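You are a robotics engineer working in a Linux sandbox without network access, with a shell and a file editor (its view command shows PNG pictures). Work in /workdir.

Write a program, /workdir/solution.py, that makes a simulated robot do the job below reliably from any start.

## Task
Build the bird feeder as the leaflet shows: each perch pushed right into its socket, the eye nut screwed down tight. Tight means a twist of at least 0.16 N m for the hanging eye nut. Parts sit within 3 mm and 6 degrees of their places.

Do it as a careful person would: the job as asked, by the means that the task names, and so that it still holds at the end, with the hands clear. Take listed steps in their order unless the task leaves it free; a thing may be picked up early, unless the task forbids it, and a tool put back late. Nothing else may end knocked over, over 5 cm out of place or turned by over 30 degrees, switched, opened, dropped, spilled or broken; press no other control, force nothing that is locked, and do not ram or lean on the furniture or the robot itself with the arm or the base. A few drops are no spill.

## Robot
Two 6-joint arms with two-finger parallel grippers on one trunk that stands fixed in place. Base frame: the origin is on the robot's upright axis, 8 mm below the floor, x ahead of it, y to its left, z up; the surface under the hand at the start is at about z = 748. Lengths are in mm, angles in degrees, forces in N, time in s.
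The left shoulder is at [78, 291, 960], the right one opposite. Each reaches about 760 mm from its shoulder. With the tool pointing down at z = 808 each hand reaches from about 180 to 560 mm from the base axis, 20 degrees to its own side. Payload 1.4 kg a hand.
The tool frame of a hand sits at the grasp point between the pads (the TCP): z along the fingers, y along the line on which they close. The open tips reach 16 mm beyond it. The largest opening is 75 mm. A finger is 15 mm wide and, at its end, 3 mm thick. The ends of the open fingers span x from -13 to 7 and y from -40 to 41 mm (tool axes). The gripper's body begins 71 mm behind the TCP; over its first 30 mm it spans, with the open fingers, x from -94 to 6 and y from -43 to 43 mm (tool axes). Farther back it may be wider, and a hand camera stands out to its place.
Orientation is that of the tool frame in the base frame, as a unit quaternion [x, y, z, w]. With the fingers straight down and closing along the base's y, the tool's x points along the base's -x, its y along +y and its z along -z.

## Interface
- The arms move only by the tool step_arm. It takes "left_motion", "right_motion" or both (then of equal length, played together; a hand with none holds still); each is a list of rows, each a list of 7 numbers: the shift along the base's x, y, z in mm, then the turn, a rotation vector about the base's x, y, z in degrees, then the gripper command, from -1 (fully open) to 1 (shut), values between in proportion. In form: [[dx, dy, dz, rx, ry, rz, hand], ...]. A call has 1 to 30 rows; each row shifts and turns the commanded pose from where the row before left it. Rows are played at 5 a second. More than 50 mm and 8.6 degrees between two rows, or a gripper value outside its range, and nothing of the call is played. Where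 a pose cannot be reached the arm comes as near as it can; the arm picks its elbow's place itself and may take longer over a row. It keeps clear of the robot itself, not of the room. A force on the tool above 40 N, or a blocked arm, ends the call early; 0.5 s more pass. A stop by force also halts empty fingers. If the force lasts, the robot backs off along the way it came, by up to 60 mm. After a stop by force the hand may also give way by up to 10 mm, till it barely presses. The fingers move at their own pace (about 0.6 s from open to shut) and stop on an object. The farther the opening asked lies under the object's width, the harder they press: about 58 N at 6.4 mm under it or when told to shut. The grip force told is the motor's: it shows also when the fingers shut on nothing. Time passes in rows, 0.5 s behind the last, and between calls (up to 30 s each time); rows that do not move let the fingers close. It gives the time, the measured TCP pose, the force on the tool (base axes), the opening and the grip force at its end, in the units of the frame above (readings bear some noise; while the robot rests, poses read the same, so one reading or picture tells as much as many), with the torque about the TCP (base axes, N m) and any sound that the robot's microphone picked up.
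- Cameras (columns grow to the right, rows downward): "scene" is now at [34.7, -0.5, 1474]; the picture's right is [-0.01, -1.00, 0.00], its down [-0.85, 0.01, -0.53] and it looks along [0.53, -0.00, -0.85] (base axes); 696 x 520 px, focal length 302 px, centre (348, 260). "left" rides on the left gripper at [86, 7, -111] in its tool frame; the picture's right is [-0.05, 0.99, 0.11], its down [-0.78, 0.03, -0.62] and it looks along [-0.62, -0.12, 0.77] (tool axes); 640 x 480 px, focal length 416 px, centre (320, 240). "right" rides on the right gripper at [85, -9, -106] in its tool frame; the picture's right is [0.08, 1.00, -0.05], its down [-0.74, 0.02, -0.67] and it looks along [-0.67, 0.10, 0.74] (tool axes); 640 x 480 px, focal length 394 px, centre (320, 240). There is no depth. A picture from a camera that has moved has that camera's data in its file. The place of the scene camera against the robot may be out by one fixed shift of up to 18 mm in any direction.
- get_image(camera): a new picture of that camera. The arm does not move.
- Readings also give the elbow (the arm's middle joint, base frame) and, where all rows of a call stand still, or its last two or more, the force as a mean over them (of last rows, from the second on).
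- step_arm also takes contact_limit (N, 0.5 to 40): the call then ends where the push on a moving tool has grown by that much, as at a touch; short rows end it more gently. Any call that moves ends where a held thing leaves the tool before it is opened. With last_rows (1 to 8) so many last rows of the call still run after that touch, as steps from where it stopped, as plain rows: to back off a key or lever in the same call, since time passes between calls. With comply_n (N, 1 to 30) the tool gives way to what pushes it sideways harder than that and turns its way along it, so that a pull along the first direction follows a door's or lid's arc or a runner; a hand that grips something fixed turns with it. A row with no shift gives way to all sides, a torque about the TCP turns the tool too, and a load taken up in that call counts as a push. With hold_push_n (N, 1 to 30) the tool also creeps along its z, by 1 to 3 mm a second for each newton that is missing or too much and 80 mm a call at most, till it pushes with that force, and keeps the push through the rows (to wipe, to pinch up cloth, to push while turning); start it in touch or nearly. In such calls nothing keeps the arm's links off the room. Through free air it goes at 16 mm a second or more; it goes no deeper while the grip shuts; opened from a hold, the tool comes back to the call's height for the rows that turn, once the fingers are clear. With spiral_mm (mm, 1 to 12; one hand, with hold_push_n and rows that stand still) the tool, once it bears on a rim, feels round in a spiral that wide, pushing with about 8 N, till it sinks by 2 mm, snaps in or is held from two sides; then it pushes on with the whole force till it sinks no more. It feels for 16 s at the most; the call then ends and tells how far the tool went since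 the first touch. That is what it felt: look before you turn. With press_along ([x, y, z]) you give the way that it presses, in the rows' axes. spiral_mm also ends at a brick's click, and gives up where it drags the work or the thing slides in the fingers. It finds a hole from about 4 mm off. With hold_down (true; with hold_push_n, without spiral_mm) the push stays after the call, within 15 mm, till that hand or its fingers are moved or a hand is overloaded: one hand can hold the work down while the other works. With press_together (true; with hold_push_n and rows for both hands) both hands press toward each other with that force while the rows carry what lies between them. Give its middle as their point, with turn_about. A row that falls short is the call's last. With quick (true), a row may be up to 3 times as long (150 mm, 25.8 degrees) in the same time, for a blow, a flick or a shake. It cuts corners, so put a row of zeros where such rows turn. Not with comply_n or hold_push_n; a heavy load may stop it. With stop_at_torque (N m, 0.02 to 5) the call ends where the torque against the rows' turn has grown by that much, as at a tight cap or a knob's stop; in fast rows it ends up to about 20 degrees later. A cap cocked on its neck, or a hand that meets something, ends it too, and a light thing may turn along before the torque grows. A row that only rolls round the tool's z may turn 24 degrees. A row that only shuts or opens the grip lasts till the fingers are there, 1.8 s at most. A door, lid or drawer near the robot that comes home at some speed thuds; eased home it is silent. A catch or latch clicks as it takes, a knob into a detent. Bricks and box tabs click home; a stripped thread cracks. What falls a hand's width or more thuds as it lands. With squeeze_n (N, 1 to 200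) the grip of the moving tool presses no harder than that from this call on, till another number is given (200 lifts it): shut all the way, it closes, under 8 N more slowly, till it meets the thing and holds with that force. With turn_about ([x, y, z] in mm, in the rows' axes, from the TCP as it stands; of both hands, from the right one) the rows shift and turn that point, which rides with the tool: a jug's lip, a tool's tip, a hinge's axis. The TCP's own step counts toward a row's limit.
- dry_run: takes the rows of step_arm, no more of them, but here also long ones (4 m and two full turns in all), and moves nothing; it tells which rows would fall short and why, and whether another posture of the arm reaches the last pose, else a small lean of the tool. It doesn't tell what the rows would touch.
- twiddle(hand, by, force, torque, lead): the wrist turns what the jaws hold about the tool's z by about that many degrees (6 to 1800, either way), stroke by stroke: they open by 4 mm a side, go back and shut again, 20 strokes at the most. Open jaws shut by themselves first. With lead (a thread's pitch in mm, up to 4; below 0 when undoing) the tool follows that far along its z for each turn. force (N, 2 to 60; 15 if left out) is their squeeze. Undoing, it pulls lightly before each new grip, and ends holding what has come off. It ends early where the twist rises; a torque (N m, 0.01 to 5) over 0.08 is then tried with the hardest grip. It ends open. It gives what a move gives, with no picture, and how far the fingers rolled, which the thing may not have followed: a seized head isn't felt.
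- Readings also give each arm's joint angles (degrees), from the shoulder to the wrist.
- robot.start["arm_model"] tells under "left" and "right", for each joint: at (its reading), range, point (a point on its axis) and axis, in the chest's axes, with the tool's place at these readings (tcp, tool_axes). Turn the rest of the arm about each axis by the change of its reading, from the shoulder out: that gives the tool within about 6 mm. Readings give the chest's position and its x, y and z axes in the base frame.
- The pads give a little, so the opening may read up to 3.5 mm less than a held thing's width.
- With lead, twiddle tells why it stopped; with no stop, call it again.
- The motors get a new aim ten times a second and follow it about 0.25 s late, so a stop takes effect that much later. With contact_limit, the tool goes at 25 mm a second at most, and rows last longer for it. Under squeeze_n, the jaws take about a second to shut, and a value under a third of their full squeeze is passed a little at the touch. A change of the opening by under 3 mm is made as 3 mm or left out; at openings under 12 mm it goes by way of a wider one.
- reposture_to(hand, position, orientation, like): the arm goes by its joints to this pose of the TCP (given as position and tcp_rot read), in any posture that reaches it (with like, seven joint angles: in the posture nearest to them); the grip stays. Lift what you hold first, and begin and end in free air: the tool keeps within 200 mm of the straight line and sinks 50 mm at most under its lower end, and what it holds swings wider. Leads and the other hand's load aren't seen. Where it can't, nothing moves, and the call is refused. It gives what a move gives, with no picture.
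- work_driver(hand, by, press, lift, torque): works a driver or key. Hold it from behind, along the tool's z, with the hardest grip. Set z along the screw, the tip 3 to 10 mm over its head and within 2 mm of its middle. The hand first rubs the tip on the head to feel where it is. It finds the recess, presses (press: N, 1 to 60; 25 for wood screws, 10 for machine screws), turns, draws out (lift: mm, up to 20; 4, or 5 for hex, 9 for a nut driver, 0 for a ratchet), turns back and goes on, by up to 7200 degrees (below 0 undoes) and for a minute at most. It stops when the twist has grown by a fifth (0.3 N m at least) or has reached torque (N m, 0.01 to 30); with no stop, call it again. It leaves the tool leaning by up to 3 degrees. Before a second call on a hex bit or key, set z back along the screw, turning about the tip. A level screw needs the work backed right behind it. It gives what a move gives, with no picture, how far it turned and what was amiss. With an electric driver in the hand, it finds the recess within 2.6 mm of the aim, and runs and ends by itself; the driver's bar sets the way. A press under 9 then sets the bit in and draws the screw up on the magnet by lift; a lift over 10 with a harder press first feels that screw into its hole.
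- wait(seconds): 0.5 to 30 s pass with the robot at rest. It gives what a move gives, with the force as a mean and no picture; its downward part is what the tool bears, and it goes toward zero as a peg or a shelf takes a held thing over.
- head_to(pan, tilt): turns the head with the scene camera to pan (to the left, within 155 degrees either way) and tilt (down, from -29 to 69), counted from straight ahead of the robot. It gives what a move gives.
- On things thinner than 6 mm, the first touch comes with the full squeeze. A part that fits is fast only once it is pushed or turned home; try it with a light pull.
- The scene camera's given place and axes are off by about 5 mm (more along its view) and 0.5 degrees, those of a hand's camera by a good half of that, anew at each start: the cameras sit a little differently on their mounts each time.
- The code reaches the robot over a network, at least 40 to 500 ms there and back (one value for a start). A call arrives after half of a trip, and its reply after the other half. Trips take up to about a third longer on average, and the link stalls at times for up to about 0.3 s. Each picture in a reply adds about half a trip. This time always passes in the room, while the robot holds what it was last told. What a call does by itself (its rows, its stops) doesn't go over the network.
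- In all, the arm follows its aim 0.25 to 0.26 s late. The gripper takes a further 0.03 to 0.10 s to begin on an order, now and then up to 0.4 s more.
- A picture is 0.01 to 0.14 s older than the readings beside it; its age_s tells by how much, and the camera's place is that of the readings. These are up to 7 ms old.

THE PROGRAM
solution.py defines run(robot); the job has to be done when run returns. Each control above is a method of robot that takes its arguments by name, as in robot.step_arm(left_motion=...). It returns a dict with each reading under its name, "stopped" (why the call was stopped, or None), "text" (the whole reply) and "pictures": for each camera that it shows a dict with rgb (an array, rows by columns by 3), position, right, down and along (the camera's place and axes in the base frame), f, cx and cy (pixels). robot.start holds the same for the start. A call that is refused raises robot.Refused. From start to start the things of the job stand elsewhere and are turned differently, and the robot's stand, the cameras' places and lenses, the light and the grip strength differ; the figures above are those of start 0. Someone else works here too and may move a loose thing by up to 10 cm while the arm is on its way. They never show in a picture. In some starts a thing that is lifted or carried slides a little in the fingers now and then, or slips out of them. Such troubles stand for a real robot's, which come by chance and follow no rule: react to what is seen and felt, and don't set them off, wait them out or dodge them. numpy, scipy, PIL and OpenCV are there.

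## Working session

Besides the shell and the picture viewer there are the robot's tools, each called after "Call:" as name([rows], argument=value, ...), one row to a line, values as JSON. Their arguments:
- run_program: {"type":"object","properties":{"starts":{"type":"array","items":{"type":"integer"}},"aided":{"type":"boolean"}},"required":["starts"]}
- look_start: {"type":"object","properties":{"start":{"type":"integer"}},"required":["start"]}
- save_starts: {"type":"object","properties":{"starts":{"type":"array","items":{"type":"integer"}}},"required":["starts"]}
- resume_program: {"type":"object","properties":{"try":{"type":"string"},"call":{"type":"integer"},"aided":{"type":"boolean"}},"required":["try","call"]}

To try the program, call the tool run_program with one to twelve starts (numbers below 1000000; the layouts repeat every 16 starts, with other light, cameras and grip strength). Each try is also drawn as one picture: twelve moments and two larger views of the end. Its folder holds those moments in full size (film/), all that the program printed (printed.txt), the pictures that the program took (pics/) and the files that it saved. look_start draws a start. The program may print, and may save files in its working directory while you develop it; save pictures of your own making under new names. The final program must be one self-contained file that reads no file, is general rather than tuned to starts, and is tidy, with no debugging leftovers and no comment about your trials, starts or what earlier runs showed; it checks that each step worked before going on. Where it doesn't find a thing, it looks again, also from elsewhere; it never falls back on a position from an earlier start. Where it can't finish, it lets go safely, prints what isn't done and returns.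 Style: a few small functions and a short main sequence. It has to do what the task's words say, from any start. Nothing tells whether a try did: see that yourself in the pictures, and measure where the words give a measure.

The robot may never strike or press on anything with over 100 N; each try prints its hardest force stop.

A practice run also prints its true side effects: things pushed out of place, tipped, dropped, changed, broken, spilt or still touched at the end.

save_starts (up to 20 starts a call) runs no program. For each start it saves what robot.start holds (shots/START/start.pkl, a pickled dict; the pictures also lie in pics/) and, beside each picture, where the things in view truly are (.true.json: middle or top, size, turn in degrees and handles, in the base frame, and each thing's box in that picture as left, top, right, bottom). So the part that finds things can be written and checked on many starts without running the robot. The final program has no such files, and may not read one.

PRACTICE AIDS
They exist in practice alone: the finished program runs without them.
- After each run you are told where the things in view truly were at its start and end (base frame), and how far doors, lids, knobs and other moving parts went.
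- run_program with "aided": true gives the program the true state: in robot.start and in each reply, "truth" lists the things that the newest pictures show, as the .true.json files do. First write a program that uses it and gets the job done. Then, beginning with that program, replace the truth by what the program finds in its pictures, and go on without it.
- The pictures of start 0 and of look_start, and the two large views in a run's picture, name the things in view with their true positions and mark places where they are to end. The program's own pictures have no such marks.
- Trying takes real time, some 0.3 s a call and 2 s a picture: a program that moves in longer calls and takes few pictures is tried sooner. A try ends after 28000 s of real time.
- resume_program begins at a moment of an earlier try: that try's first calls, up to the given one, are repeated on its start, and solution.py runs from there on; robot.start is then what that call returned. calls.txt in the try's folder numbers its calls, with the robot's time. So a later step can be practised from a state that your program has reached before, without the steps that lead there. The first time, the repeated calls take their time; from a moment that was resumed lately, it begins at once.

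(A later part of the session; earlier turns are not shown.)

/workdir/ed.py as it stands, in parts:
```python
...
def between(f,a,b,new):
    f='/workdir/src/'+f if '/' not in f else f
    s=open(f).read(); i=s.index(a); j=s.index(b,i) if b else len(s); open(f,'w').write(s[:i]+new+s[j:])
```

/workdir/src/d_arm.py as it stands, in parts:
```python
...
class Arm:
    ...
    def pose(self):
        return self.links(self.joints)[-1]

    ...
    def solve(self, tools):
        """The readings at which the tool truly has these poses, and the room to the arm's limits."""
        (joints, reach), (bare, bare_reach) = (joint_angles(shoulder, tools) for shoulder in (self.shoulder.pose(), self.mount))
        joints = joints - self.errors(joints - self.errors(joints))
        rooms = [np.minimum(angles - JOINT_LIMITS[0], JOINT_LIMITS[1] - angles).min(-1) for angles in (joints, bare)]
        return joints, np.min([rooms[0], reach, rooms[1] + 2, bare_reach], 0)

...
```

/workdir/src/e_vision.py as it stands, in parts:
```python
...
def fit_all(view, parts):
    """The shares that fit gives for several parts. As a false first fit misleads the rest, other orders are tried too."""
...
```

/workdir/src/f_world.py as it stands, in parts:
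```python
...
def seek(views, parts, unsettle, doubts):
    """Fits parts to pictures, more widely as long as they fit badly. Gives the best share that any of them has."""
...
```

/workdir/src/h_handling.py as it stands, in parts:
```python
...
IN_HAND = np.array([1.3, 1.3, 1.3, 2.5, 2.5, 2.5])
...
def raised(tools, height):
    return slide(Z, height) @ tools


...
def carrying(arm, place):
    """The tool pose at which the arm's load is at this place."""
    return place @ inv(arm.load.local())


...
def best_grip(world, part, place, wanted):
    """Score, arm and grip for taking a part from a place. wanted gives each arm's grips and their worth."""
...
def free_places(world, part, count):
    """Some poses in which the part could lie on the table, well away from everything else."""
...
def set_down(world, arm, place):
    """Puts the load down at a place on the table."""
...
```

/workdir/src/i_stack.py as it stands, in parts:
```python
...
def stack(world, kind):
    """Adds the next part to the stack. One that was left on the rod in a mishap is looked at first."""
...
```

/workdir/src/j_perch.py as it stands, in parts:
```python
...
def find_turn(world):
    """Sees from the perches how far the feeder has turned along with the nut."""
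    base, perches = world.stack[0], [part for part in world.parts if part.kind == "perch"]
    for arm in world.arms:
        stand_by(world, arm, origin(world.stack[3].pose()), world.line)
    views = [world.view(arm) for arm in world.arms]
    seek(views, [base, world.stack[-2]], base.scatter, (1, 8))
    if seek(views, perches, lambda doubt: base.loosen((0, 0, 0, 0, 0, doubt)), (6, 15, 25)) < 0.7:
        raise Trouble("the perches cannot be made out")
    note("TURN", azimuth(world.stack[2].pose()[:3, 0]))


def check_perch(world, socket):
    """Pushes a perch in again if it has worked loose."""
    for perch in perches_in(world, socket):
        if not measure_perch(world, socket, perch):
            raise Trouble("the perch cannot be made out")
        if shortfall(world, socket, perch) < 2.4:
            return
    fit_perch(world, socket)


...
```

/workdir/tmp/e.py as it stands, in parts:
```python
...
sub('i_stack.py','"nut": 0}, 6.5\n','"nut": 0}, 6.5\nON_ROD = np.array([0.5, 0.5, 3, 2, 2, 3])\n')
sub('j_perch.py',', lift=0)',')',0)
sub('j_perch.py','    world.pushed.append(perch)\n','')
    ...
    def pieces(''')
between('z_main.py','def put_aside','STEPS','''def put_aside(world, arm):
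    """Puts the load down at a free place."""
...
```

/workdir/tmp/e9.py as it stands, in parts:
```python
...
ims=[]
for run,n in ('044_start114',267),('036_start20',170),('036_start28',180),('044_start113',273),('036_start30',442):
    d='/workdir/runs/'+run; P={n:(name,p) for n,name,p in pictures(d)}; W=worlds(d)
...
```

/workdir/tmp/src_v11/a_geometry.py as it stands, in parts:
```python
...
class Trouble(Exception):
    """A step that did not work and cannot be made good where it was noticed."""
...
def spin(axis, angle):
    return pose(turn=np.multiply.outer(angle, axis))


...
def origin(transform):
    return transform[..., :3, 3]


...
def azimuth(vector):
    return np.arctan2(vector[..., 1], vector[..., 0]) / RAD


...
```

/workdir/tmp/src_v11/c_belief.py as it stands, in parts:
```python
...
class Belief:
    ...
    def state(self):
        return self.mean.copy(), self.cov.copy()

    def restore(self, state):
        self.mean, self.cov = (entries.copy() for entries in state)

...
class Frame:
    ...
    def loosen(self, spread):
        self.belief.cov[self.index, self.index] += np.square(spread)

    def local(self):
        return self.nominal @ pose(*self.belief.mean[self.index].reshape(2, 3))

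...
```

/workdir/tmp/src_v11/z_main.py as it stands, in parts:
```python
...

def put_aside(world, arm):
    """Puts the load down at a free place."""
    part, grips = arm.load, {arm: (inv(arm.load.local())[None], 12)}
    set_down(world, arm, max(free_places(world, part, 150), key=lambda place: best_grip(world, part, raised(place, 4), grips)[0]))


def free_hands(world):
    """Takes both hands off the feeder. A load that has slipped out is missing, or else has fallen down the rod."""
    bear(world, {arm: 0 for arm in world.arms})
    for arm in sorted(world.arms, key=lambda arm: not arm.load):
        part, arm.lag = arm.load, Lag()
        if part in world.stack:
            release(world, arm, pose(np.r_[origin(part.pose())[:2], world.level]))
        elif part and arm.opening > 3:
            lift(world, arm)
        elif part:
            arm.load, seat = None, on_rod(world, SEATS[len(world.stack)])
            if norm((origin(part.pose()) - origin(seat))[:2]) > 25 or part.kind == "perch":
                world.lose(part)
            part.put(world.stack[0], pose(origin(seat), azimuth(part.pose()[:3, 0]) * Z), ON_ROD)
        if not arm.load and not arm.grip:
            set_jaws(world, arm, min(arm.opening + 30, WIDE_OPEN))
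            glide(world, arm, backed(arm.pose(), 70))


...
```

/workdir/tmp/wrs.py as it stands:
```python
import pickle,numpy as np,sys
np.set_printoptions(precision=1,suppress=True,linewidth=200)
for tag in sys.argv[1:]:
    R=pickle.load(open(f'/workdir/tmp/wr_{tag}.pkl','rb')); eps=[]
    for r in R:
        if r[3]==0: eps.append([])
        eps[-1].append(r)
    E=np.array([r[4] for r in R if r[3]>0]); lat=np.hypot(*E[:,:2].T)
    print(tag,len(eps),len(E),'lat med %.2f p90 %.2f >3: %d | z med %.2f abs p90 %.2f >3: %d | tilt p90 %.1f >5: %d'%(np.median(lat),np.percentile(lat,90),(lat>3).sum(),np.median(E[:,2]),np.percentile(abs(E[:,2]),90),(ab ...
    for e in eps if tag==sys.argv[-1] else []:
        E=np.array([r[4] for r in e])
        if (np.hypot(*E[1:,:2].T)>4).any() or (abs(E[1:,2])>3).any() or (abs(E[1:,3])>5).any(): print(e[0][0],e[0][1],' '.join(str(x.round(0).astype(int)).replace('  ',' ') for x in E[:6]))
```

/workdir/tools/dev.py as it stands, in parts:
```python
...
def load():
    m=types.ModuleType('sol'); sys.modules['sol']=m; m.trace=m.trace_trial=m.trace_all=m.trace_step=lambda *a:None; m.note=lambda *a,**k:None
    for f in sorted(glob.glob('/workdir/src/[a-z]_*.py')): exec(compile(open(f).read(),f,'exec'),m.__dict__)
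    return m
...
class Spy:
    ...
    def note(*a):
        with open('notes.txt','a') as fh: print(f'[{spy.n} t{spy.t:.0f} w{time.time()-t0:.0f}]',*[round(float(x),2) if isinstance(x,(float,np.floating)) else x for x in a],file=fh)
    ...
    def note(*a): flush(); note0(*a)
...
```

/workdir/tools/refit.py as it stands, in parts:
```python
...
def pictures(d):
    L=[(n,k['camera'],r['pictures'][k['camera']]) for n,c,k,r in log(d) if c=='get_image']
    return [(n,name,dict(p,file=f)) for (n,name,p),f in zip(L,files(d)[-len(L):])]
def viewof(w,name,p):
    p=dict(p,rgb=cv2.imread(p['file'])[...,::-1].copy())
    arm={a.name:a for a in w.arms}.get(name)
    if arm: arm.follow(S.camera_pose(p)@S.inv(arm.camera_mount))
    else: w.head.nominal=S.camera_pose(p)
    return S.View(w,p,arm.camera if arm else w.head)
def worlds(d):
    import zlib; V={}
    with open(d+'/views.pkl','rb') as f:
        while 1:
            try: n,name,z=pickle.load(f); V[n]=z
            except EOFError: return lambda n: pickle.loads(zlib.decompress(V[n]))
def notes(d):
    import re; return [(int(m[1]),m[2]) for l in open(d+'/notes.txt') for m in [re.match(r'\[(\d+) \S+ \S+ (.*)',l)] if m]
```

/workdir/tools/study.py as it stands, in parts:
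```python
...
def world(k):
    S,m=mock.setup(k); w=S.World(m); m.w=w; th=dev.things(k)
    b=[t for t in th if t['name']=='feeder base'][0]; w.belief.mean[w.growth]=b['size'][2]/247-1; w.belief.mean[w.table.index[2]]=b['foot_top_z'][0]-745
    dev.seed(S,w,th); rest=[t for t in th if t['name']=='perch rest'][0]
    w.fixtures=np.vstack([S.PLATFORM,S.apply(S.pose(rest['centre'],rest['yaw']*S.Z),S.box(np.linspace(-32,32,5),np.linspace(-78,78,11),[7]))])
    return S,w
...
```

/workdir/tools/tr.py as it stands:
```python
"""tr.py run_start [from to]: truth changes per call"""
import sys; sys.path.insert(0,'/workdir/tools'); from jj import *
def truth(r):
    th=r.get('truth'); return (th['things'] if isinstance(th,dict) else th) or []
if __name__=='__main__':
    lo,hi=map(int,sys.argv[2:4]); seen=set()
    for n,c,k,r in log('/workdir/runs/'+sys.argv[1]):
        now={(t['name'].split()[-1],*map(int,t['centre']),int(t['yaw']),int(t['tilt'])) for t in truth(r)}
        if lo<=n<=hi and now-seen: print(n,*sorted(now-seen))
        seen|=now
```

View /workdir/tmp/m.png

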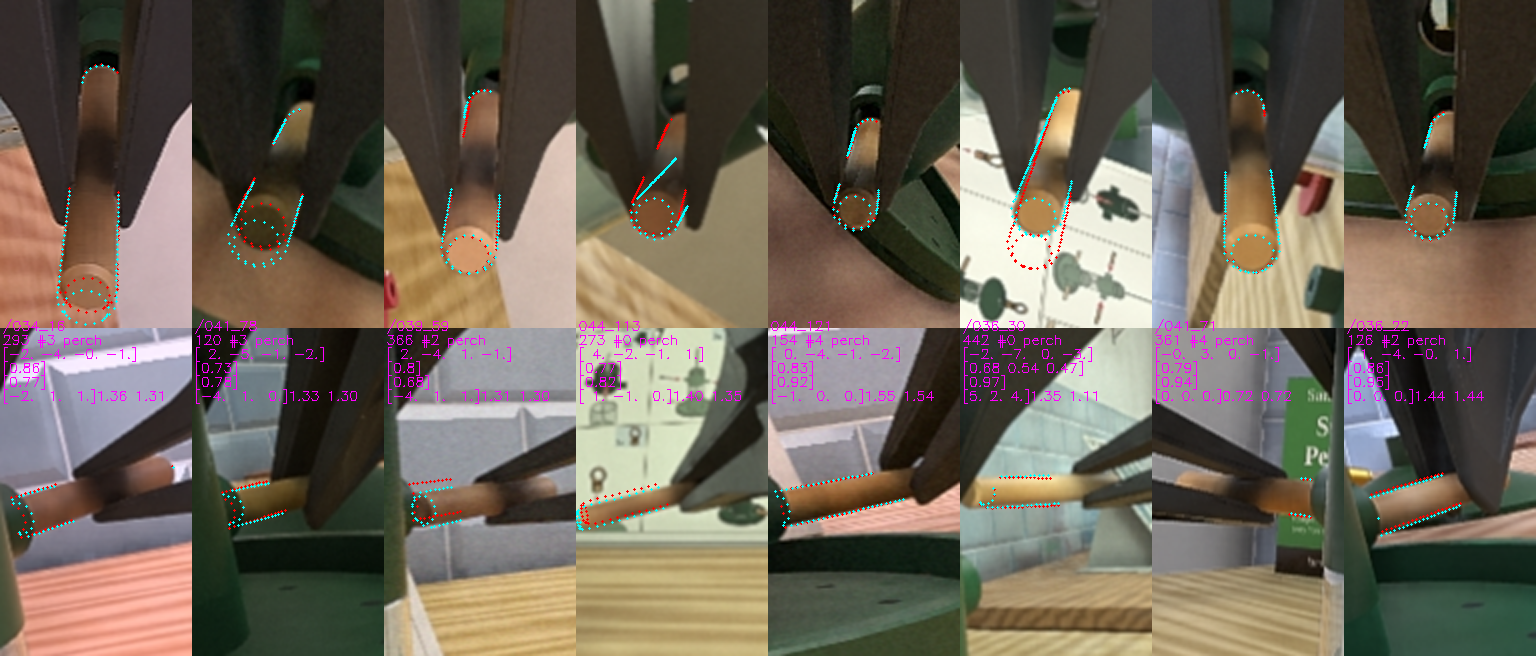

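```bash
cd /workdir && export OMP_NUM_THREADS=1 PYTHONPATH=$PYTHONPATH:/workdir && python - <<'E'
from ed import *
between('h_handling.py','    perch.belief.mean[perch.index] += steps','def watch','''    if scores.max() > scores[len(scores) // 2] + 0.1:
        perch.belief.mean[perch.index] += steps[scores.argmax()]
        perch.loosen(IN_HAND * min(norm(slips[scores.argmax()]) / 4, 1.5))
    note("slip", slips[scores.argmax(), ::2], scores.max(), scores[len(scores) // 2])


''')
E
timeout 575 python tools/wr.py q '0[34][1469]_*' perch; python tmp/wrs.py p q
```

```text
p 166 703 lat med 1.28 p90 2.73 >3: 50 | z med -0.34 abs p90 1.11 >3: 14 | tilt p90 2.6 >5: 5
q 166 703 lat med 1.26 p90 2.58 >3: 44 | z med -0.34 abs p90 1.04 >3: 1 | tilt p90 2.5 >5: 0
/034_start16 283 [-2 0 0 -1] [-2 -1 0 0] [-2 -2 0 -1] [-2 -4 0 -1] [-2 -8 0 -1]
/036_start24 212 [-2 -3 -1 1] [-2 -4 -1 0] [-1 -1 -1 0] [ 0 -1 -1 0]
/036_start27 517 [-3 3 1 -2] [-3 3 1 -1] [-3 3 1 -2] [-3 3 1 -2] [-3 3 1 -2]
/036_start30 442 [-2 -7 0 -3] [-1 -5 0 -2] [-1 -5 0 -2] [-1 -7 0 -2] [-1 -5 0 -2] [-1 -4 0 -2]
/039_start59 355 [ 3 -1 1 -2] [ 2 0 1 -2] [ 2 -4 1 -1] [ 2 -4 1 -2] [ 2 -3 1 -2] [ 1 -3 0 -2]
/041_start78 104 [ 1 0 0 -2] [ 1 0 0 -3] [ 1 -3 0 -2] [ 2 -5 -1 -2] [ 0 -3 0 -3]
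044_start113 273 [ 4 -2 -1 1] [ 4 7 -3 -1] [ 0 3 -1 -2] [ 0 3 0 -1] [ 0 2 0 -2]
044_start121 135 [ 0 -2 0 -2] [ 0 -1 0 -2] [ 0 0 0 -1] [ 0 -2 0 -1] [ 0 -4 -1 -2] [ 1 -4 -1 -2]
```

```bash
cd /workdir && cat tmp/e5.py; cat tools/nut.py; for r in 041_start65 041_start70 041_start71 041_start73 041_start74 041_start76 041_start77 041_start78 041_start79 044_start113 044_start120; do echo $r $(grep -E "LINE|TURN" runs/$r/notes.txt | awk '{print $4,$5}' | tail -2); done; cat runs/043_start123/printed.txt; ls runs/043_start123 runs/043_start123/film
```

```text
import sys; sys.path.insert(0,'/workdir/tools'); from refit import *
from tr import truth
for d in sorted(glob.glob(f'/workdir/runs/{sys.argv[1]}_*')):
    if not glob.glob(d+'/ck_tight*.pkl'): continue
    N=notes(d); n0=[n for n,t in N if 'CHECKPOINT tight' in t][0]
    P=pictures(d); L=log(d); out=[]
    n1=max(n for n,name,p in P if n<=n0)
    for mode in ('last','side'):
        w=worlds(d)(n1); y0=S.azimuth(w.stack[2].pose()[:3,0]); views=[]
        for cam in ('left','right'):
            n,name,p=[x for x in P if x[1]==cam and x[0]>n0][0] if mode=='side' else [x for x in P if x[1]==cam and x[0]<=n0][-1]
            views.append(viewof(w,name,p))
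        perches=[p for p in w.parts if p.kind=='perch']
        S.seek(views,[w.stack[0],w.stack[-2]],w.stack[0].scatter,(1,8))
        sh=S.seek(views, perches, lambda doubt: w.stack[0].loosen((0, 0, 0, 0, 0, doubt)), (6, 15, 25))
        out.append('%s %.1f (%.2f)'%(mode,S.azimuth(w.stack[2].pose()[:3,0])%180,sh))
    T=truth(L[-1][3])
    print(d[-2:],'before %.1f'%(y0%180),*out,[t['yaw']%180 for t in T if 'ring' in t['name']])
"""nut.py run start..: the firm strokes: true turn of nut against base, base turn, nut height, reading, opening"""
import sys; sys.path.insert(0,'/workdir/tools'); from refit import *
from tr import truth
for st in sys.argv[2:]:
    d=f'/workdir/runs/{sys.argv[1]}_start{st}'; N=notes(d); T={}; cur={}; tot=None
    for n,c,k,r in log(d):
        for t in truth(r): cur[t['name']]=t
        if 'hanging eye nut' in cur and 'feeder base' in cur:
            rel=cur['hanging eye nut']['yaw']-cur['feeder base']['yaw']; tot=rel if tot is None else tot+S.wrap(rel-tot); T[n]=tot,cur['feeder base']['yaw']
    print('\nSTART',st); S0=[n for n,t in N if t.startswith('STROKE')]; end=T[max(T)] if T else None
    for n,t in N:
        if n>=S0[-4:][0] and t.startswith('STROKE'): print('\n ',S0.index(n),t,end=' ')
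        if n>=S0[-3:][0] and t.startswith('twist'):
            a=t.split(); print(f'{T[n][0]-end[0]:.0f}/{T[n][1]-end[1]:.0f}:' if T else '',a[2].replace('0.','.'),sep='',end=' ')
041_start65 LINE 70 TURN 68.28
041_start70 LINE 100 TURN 96.77
041_start71 LINE 70 TURN 65.17
041_start73 LINE 90 TURN -102.98
041_start74 LINE 70 TURN 61.77
041_start76 LINE 50 TURN 49.33
041_start77 LINE 100 TURN 97.76
041_start78 LINE 100 TURN 90.45
041_start79 LINE 90 TURN 76.06
044_start113 LINE 100 TURN 98.07
044_start120 LINE 80 TURN 69.22
Gave up at checking perch 1: the perch cannot be made out. Not done: checking perch 1, checking perch 2, checking perch 3, checking perch 4
runs/043_start123:
calls.txt
film
film.png
pics
printed.txt
solution.py

runs/043_start123/film:
00_0s.png
01_60s.png
02_194s.png
03_384s.png
04_663s.png
05_961s.png
06_1195s.png
07_1625s.png
08_1667s.png
09_1706s.png
10_1780s.png
11_1816s.png
```

```bash
cd /workdir && export OMP_NUM_THREADS=1 PYTHONPATH=$PYTHONPATH:/workdir && python - <<'E'
from ed import *
between('j_perch.py','    if seek(views, perches, lambda doubt','def check_perch','''    place, before = base.pose(), world.belief.state()

    def trial(turn):
        world.belief.restore(before)
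        base.put(world.table, place @ spin(Z, turn), (0.7, 0.7, 0.5, 0.1, 0.1, 8))
        return sum((share or 0) ** 3 for view in views for share in fit_all(view, perches).values())

    if trial(0) < 2.5 and trial(max(range(-90, 90, 18), key=trial)) < 1:
        raise Trouble("the perches cannot be made out")
    note("TURN", azimuth(world.stack[2].pose()[:3, 0]))


''')
E
cat > tmp/e5.py <<'E'
import sys; sys.path.insert(0,'/workdir/tools'); from refit import *
from tr import truth
import time
for d in sorted(glob.glob(f'/workdir/runs/{sys.argv[1]}_*')):
    if not glob.glob(d+'/ck_tight*.pkl'): continue
    N=notes(d); n0=[n for n,t in N if t.startswith('TURN')]
    if not n0: continue
    n0=n0[0]; P={n:(name,p) for n,name,p in pictures(d)}; L=log(d); w=worlds(d)(n0); views=[viewof(w,*P[n]) for n in (n0-1,n0)]
    base=w.stack[0]; perches=[p for p in w.parts if p.kind=='perch']; t=time.time()
    S.seek(views,[base,w.stack[-2]],base.scatter,(1,8)); place,before=base.pose(),w.belief.state(); out=[]
    for turn in range(-90,90,18):
        w.belief.restore(before); base.put(w.table, place @ S.spin(S.Z, turn), (0.7, 0.7, 0.5, 0.1, 0.1, 8))
        s=sum((share or 0) ** 3 for view in views for share in S.fit_all(view, perches).values()); out.append('%.1f@%.0f'%(s,S.azimuth(w.stack[2].pose()[:3,0])%180))
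    print(d[-3:],*out,[t['yaw']%180 for t in truth(L[n0-1][3]) if 'ring' in t['name']],int(time.time()-t),flush=True)
E
timeout 500 python tmp/e5.py '04[14]'
```

```text
Traceback (most recent call last):
  File "/workdir/tmp/e5.py", line 8, in <module>
    n0=n0[0]; P={n:(name,p) for n,name,p in pictures(d)}; L=log(d); w=worlds(d)(n0); views=[viewof(w,*P[n]) for n in (n0-1,n0)]
                                                                                                      ~^^^
KeyError: 731
```

```bash
cd /workdir && export OMP_NUM_THREADS=1 PYTHONPATH=$PYTHONPATH:/workdir && sed -i 's/for n in (n0-1,n0)\]/for n in [m for m in P if m<=n0][-2:]]/' tmp/e5.py && timeout 570 python tmp/e5.py '04[14]'
```

```text
t65 0.5@152 0.6@149 0.3@42 1.9@67 1.9@67 3.6@68 3.4@68 2.3@68 0.8@133 0.6@154 [66.0, 68.0] 5
t66 0.0@167 0.0@5 0.0@23 0.0@41 0.0@59 0.0@77 0.0@95 0.0@113 0.0@131 0.0@149 [76.0, 76.0] 1
t70 0.4@160 0.2@1 0.5@47 0.5@47 1.5@95 1.4@96 1.5@98 0.5@135 0.5@150 0.4@149 [98.0, 96.0] 4
t71 0.4@129 0.5@17 0.6@17 0.6@16 1.5@65 1.2@67 1.1@68 0.3@124 0.3@123 0.6@126 [64.0, 64.0] 10
t72 0.8@142 0.3@15 0.5@16 0.8@17 1.4@54 1.5@53 1.5@53 0.8@69 0.5@140 0.7@151 [53.0, 55.0] 5
t73 0.9@20 1.0@21 0.6@22 1.1@66 1.4@66 1.4@66 1.0@84 0.8@140 1.0@140 1.1@141 [66.0, 67.0] 8
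t74 0.5@157 0.3@22 0.5@28 1.0@62 1.8@62 2.2@62 2.0@62 1.1@92 0.4@100 0.3@137 [62.0, 65.0] 4
t75 0.3@44 0.2@44 0.5@52 0.6@91 0.9@71 0.8@80 0.3@145 0.0@143 0.3@11 0.4@174 [143.0, 143.0] 6
t76 0.4@139 0.0@158 0.2@20 1.7@50 2.0@49 2.2@49 2.2@49 1.2@89 1.2@89 0.6@118 [50.0, 49.0] 10
t77 0.2@164 0.4@36 0.4@33 0.3@55 1.9@96 1.0@99 1.7@96 0.9@144 0.9@145 0.5@147 [97.0, 98.0] 5
t78 0.6@175 0.4@7 0.5@52 1.2@91 1.2@91 1.5@91 1.5@110 1.3@110 0.4@170 0.6@2 [90.0, 89.0] 8
t79 0.5@164 0.6@44 0.8@78 0.7@76 1.6@76 1.7@71 1.6@76 0.6@157 0.5@157 0.7@157 [74.0, 76.0] 8
113 0.1@4 0.0@28 0.0@46 4.3@98 4.7@98 5.7@98 3.9@98 0.2@150 0.2@152 0.1@7 [98.0, 98.0] 27
120 0.2@144 0.3@23 0.3@25 3.4@69 2.1@72 5.0@69 5.0@69 5.0@69 0.3@131 0.2@146 [69.0, 71.0] 35
```

```bash
cd /workdir && export OMP_NUM_THREADS=1 PYTHONPATH=$PYTHONPATH:/workdir && python - <<'E'
from ed import *
between('z_main.py','def put_aside','def free_hands','''def put_aside(world, arm):
    """Puts the load down at a free place, if possible just as it was picked up."""
    part, turns = arm.load, TURNS[arm.load.kind]
    grips = {arm: (turns @ inv(part.local()), np.r_[12, [3] * len(turns[1:])])}
    for height in (0, 6, 12, 20):
        plans = [(*best_grip(world, part, raised(place, height + 4), grips), place) for place in free_places(world, part, 150)]
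        score, _, grip, place = max(plans, key=lambda plan: plan[0], default=[0] * 4)
        if score > 0:
            note("ASIDE", part.kind, score, height, origin(place))
            return set_down(world, arm, raised(place, height) @ grip @ part.local())
    raise Trouble(f"there is no place for the {part.kind}")


''')
E
cat tools/mall.sh; cat tmp/exp_full.py; cat tools/mp.py; (timeout 570 tools/mall.sh 0 1 2 3 4 5 6 7)
```

```text
#!/bin/bash
# runs the mock on the given starts and prints one line each
export OMP_NUM_THREADS=1 OPENBLAS_NUM_THREADS=1
cd /workdir; echo "$@" | tr ' ' '\n' | xargs -P2 -I{} sh -c 'python tools/mock.py {} > tmp/mock_{}.txt 2>&1'
for k in "$@"; do f=tmp/mock/$k/notes.txt
echo "$k: $(grep LINE $f | tail -1 | cut -d' ' -f5- | tr -s ' ') R:$(grep RELAY $f | cut -d' ' -f5 | tr '\n' ' ')$(grep -c DRAG $f) $(grep -E 'STEP|DONE' $f | tail -1) $(tail -1 tmp/mock_$k.txt | cut -c1-80)"; rm tmp/mock_$k.txt; done
def experiment(robot):
    run(robot)
    for name in ('left','right','scene'): robot.get_image(camera=name)
    note('DONE')
"""mp.py: replay of measure_perch; 'prep' caches the views after the stack fit"""
import sys; sys.path.insert(0,'/workdir/tools'); from refit import *
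import zlib
names={'first perch':0,'second perch':1,'third perch':2,'fourth perch':3,**{f'checking perch {i+1}':i for i in range(4)}}
if sys.argv[1]=='prep':
    out=[]
    for d in sorted(glob.glob(f'/workdir/runs/{sys.argv[2]}_*')):
        W=worlds(d); P={n:(name,p) for n,name,p in pictures(d)}; so=None
        for n,t in notes(d):
            if t.startswith('STEP'): so=names.get(t[5:].strip())
            if t.startswith('PERCHED') and so is not None and n in P:
                w=W(n); 
                if not S.perches_in(w,so): continue
                if len(w.stack)>8: w.stack[0].loosen((0,0,0,0,0,5))
                v=viewof(w,*P[n]); S.seek_stack(w,[v]); out.append((d[-11:],n,so,P[n],zlib.compress(pickle.dumps(w)),t))
    pickle.dump(out,open(f'/workdir/tmp/mp{sys.argv[2]}.pkl','wb'))
else:
    R=[]
    for run in sys.argv[2:]:
      for d,n,so,p,z,t in pickle.load(open(f'/workdir/tmp/mp{run}.pkl','rb')):
        w=pickle.loads(zlib.decompress(z)); v=viewof(w,*p); perch=S.perches_in(w,so)[0]
        perch.put(S.ring_of(w,so), S.in_socket(w, S.facing(w, so)) @ S.DROOP, S.IN_SOCKET)
        share=S.fit_all(v,[perch])[perch] or 0; ag=share and S.agreement(v,perch,v.edges(perch)); sh=S.shortfall(w,so,perch)
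        R.append((share,ag,sh))
        if abs(sh)>1.5 or ag<.62 or share<.7: print(d,n,so,'share %.2f ag %.2f short %.1f |'%(share,ag,sh),t)
    R=np.array(R); print(len(R),np.median(R,0))
0: 80 [0 0 0 0 0 0 1 0 5 3 4 0 0 2 0 0 0 0] R:nut 0 [586 t1119 w22] DONE 
1: 100 [0 0 0 1 0 0 0 4 7 6 7 7 4 2 0 0 0 0] R:nut 0 [579 t1114 w22] DONE 
2: 80 [0 0 1 0 0 0 0 2 3 0 0 0 0 2 0 0 0 0] R:nut 0 [577 t1084 w17] DONE 
3: 100 [0 0 0 0 0 0 0 4 4 4 5 5 2 0 0 0 0 0] R:nut 0 [588 t1106 w18] DONE 
4: 140 [0 0 0 0 0 0 0 0 0 0 1 0 0 0 3 2 0 0] R:nut 0 [567 t1037 w17] DONE 
5: 100 [1 0 0 0 0 1 2 3 2 1 4 4 0 0 0 0 2 0] R:nut 0 [590 t1108 w20] DONE 
6: 100 [1 0 1 0 0 0 0 5 5 6 7 6 5 2 0 0 0 0] R:nut 0 [578 t1086 w22] DONE 
7: 70 [0 0 0 0 0 0 3 5 0 0 1 0 0 0 0 0 0 0] R:nut 0 [583 t1115 w18] DONE 
```

```bash
cd /workdir && export OMP_NUM_THREADS=1 PYTHONPATH=$PYTHONPATH:/workdir && (timeout 400 tools/mall.sh 8 9 10 11 12 13 14 15); grep TROUBLE tmp/mock/{0..15}/notes.txt | cut -c1-200; cat > tmp/e10.py <<'E'
import sys; sys.path.insert(0,'/workdir/tools'); from refit import *
import time
S.set_down=lambda w,a,p:print('   room %.1f'%a.solve(S.carrying(a,p))[1],'z %.1f'%(p[2,3]-w.level),end=' '); S.note=lambda *a:print(*a,end=' ')
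for run,ns in ('044_start114',[403,77,240]),('044_start113',None):
    d='/workdir/runs/'+run; W=worlds(d)
    if not ns: ns=[n for n,t in notes(d) if t.startswith('watch')][::7]
    for n in ns:
        n=max(m for m,_,_ in pictures(d) if m<=n); w=W(n); arm=[a for a in w.arms if a.load][0]; t=time.time()
        S.put_aside(w,arm); print(int(time.time()-t))
E
python tmp/e10.py
```

```text
8: 80 [0 0 0 0 0 1 4 5 6 5 1 3 0 0 2 0 1 0] R:tube nut 0 [605 t1157 w20] DONE 
9: 90 [0 0 0 0 0 0 2 2 4 5 0 0 0 0 0 0 0 0] R:ring ring tube 0 [605 t1127 w21] DONE 
10: 80 [0 0 0 0 0 0 0 0 3 2 1 0 2 2 0 0 0 0] R:nut 0 [581 t1098 w19] DONE 
11: 110 [0 0 0 0 0 0 0 2 0 0 3 4 1 0 0 0 0 0] R:0 [563 t1046 w13] DONE 
12: 60 [1 0 0 0 0 2 3 2 1 0 1 0 0 0 0 0 0 1] R:0 [573 t1093 w19] DONE 
13: 100 [0 0 0 0 0 0 3 5 5 5 5 5 3 0 0 0 0 0] R:0 [558 t1034 w17] DONE 
14: 110 [0 0 0 0 0 0 0 0 0 3 0 4 2 2 0 0 0 0] R:nut 0 [575 t1072 w17] DONE 
15: 120 [0 0 1 0 1 0 0 0 0 2 0 2 2 0 0 0 0 0] R:nut 1 [588 t1102 w17] DONE 
ASIDE perch 14.251293047968286 12 [ 520.  -110.   744.2]    room 42.7 z 16.0 2
ASIDE cone 14.417981812621926 0 [450.   380.   743.34]    room 34.2 z 0.0 2
ASIDE ring 13.503039202825587 0 [520.   360.   742.43]    room 43.2 z 0.0 1
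ASIDE cone 14.48 0 [550.  250.  740.3]    room 50.7 z 0.0 2
ASIDE ring 10.206995352879408 0 [400.   -90.   740.49]    room 53.8 z 0.0 1
ASIDE perch 14.48 0 [570.   120.   746.65]    room 68.1 z 9.5 2
ASIDE tube 14.48 0 [540.   -60.   743.62]    room 57.1 z 0.0 1
ASIDE perch 14.48 0 [530.    10.   748.53]    room 62.8 z 9.5 1
ASIDE perch 14.48 0 [600.   130.   749.11]    room 52.1 z 9.5 2
ASIDE lid 14.48 0 [430.   -90.   745.42]    room 48.6 z 0.0 1
ASIDE roof 14.48 0 [640.   130.   745.54]    room 58.1 z 0.0 2
```

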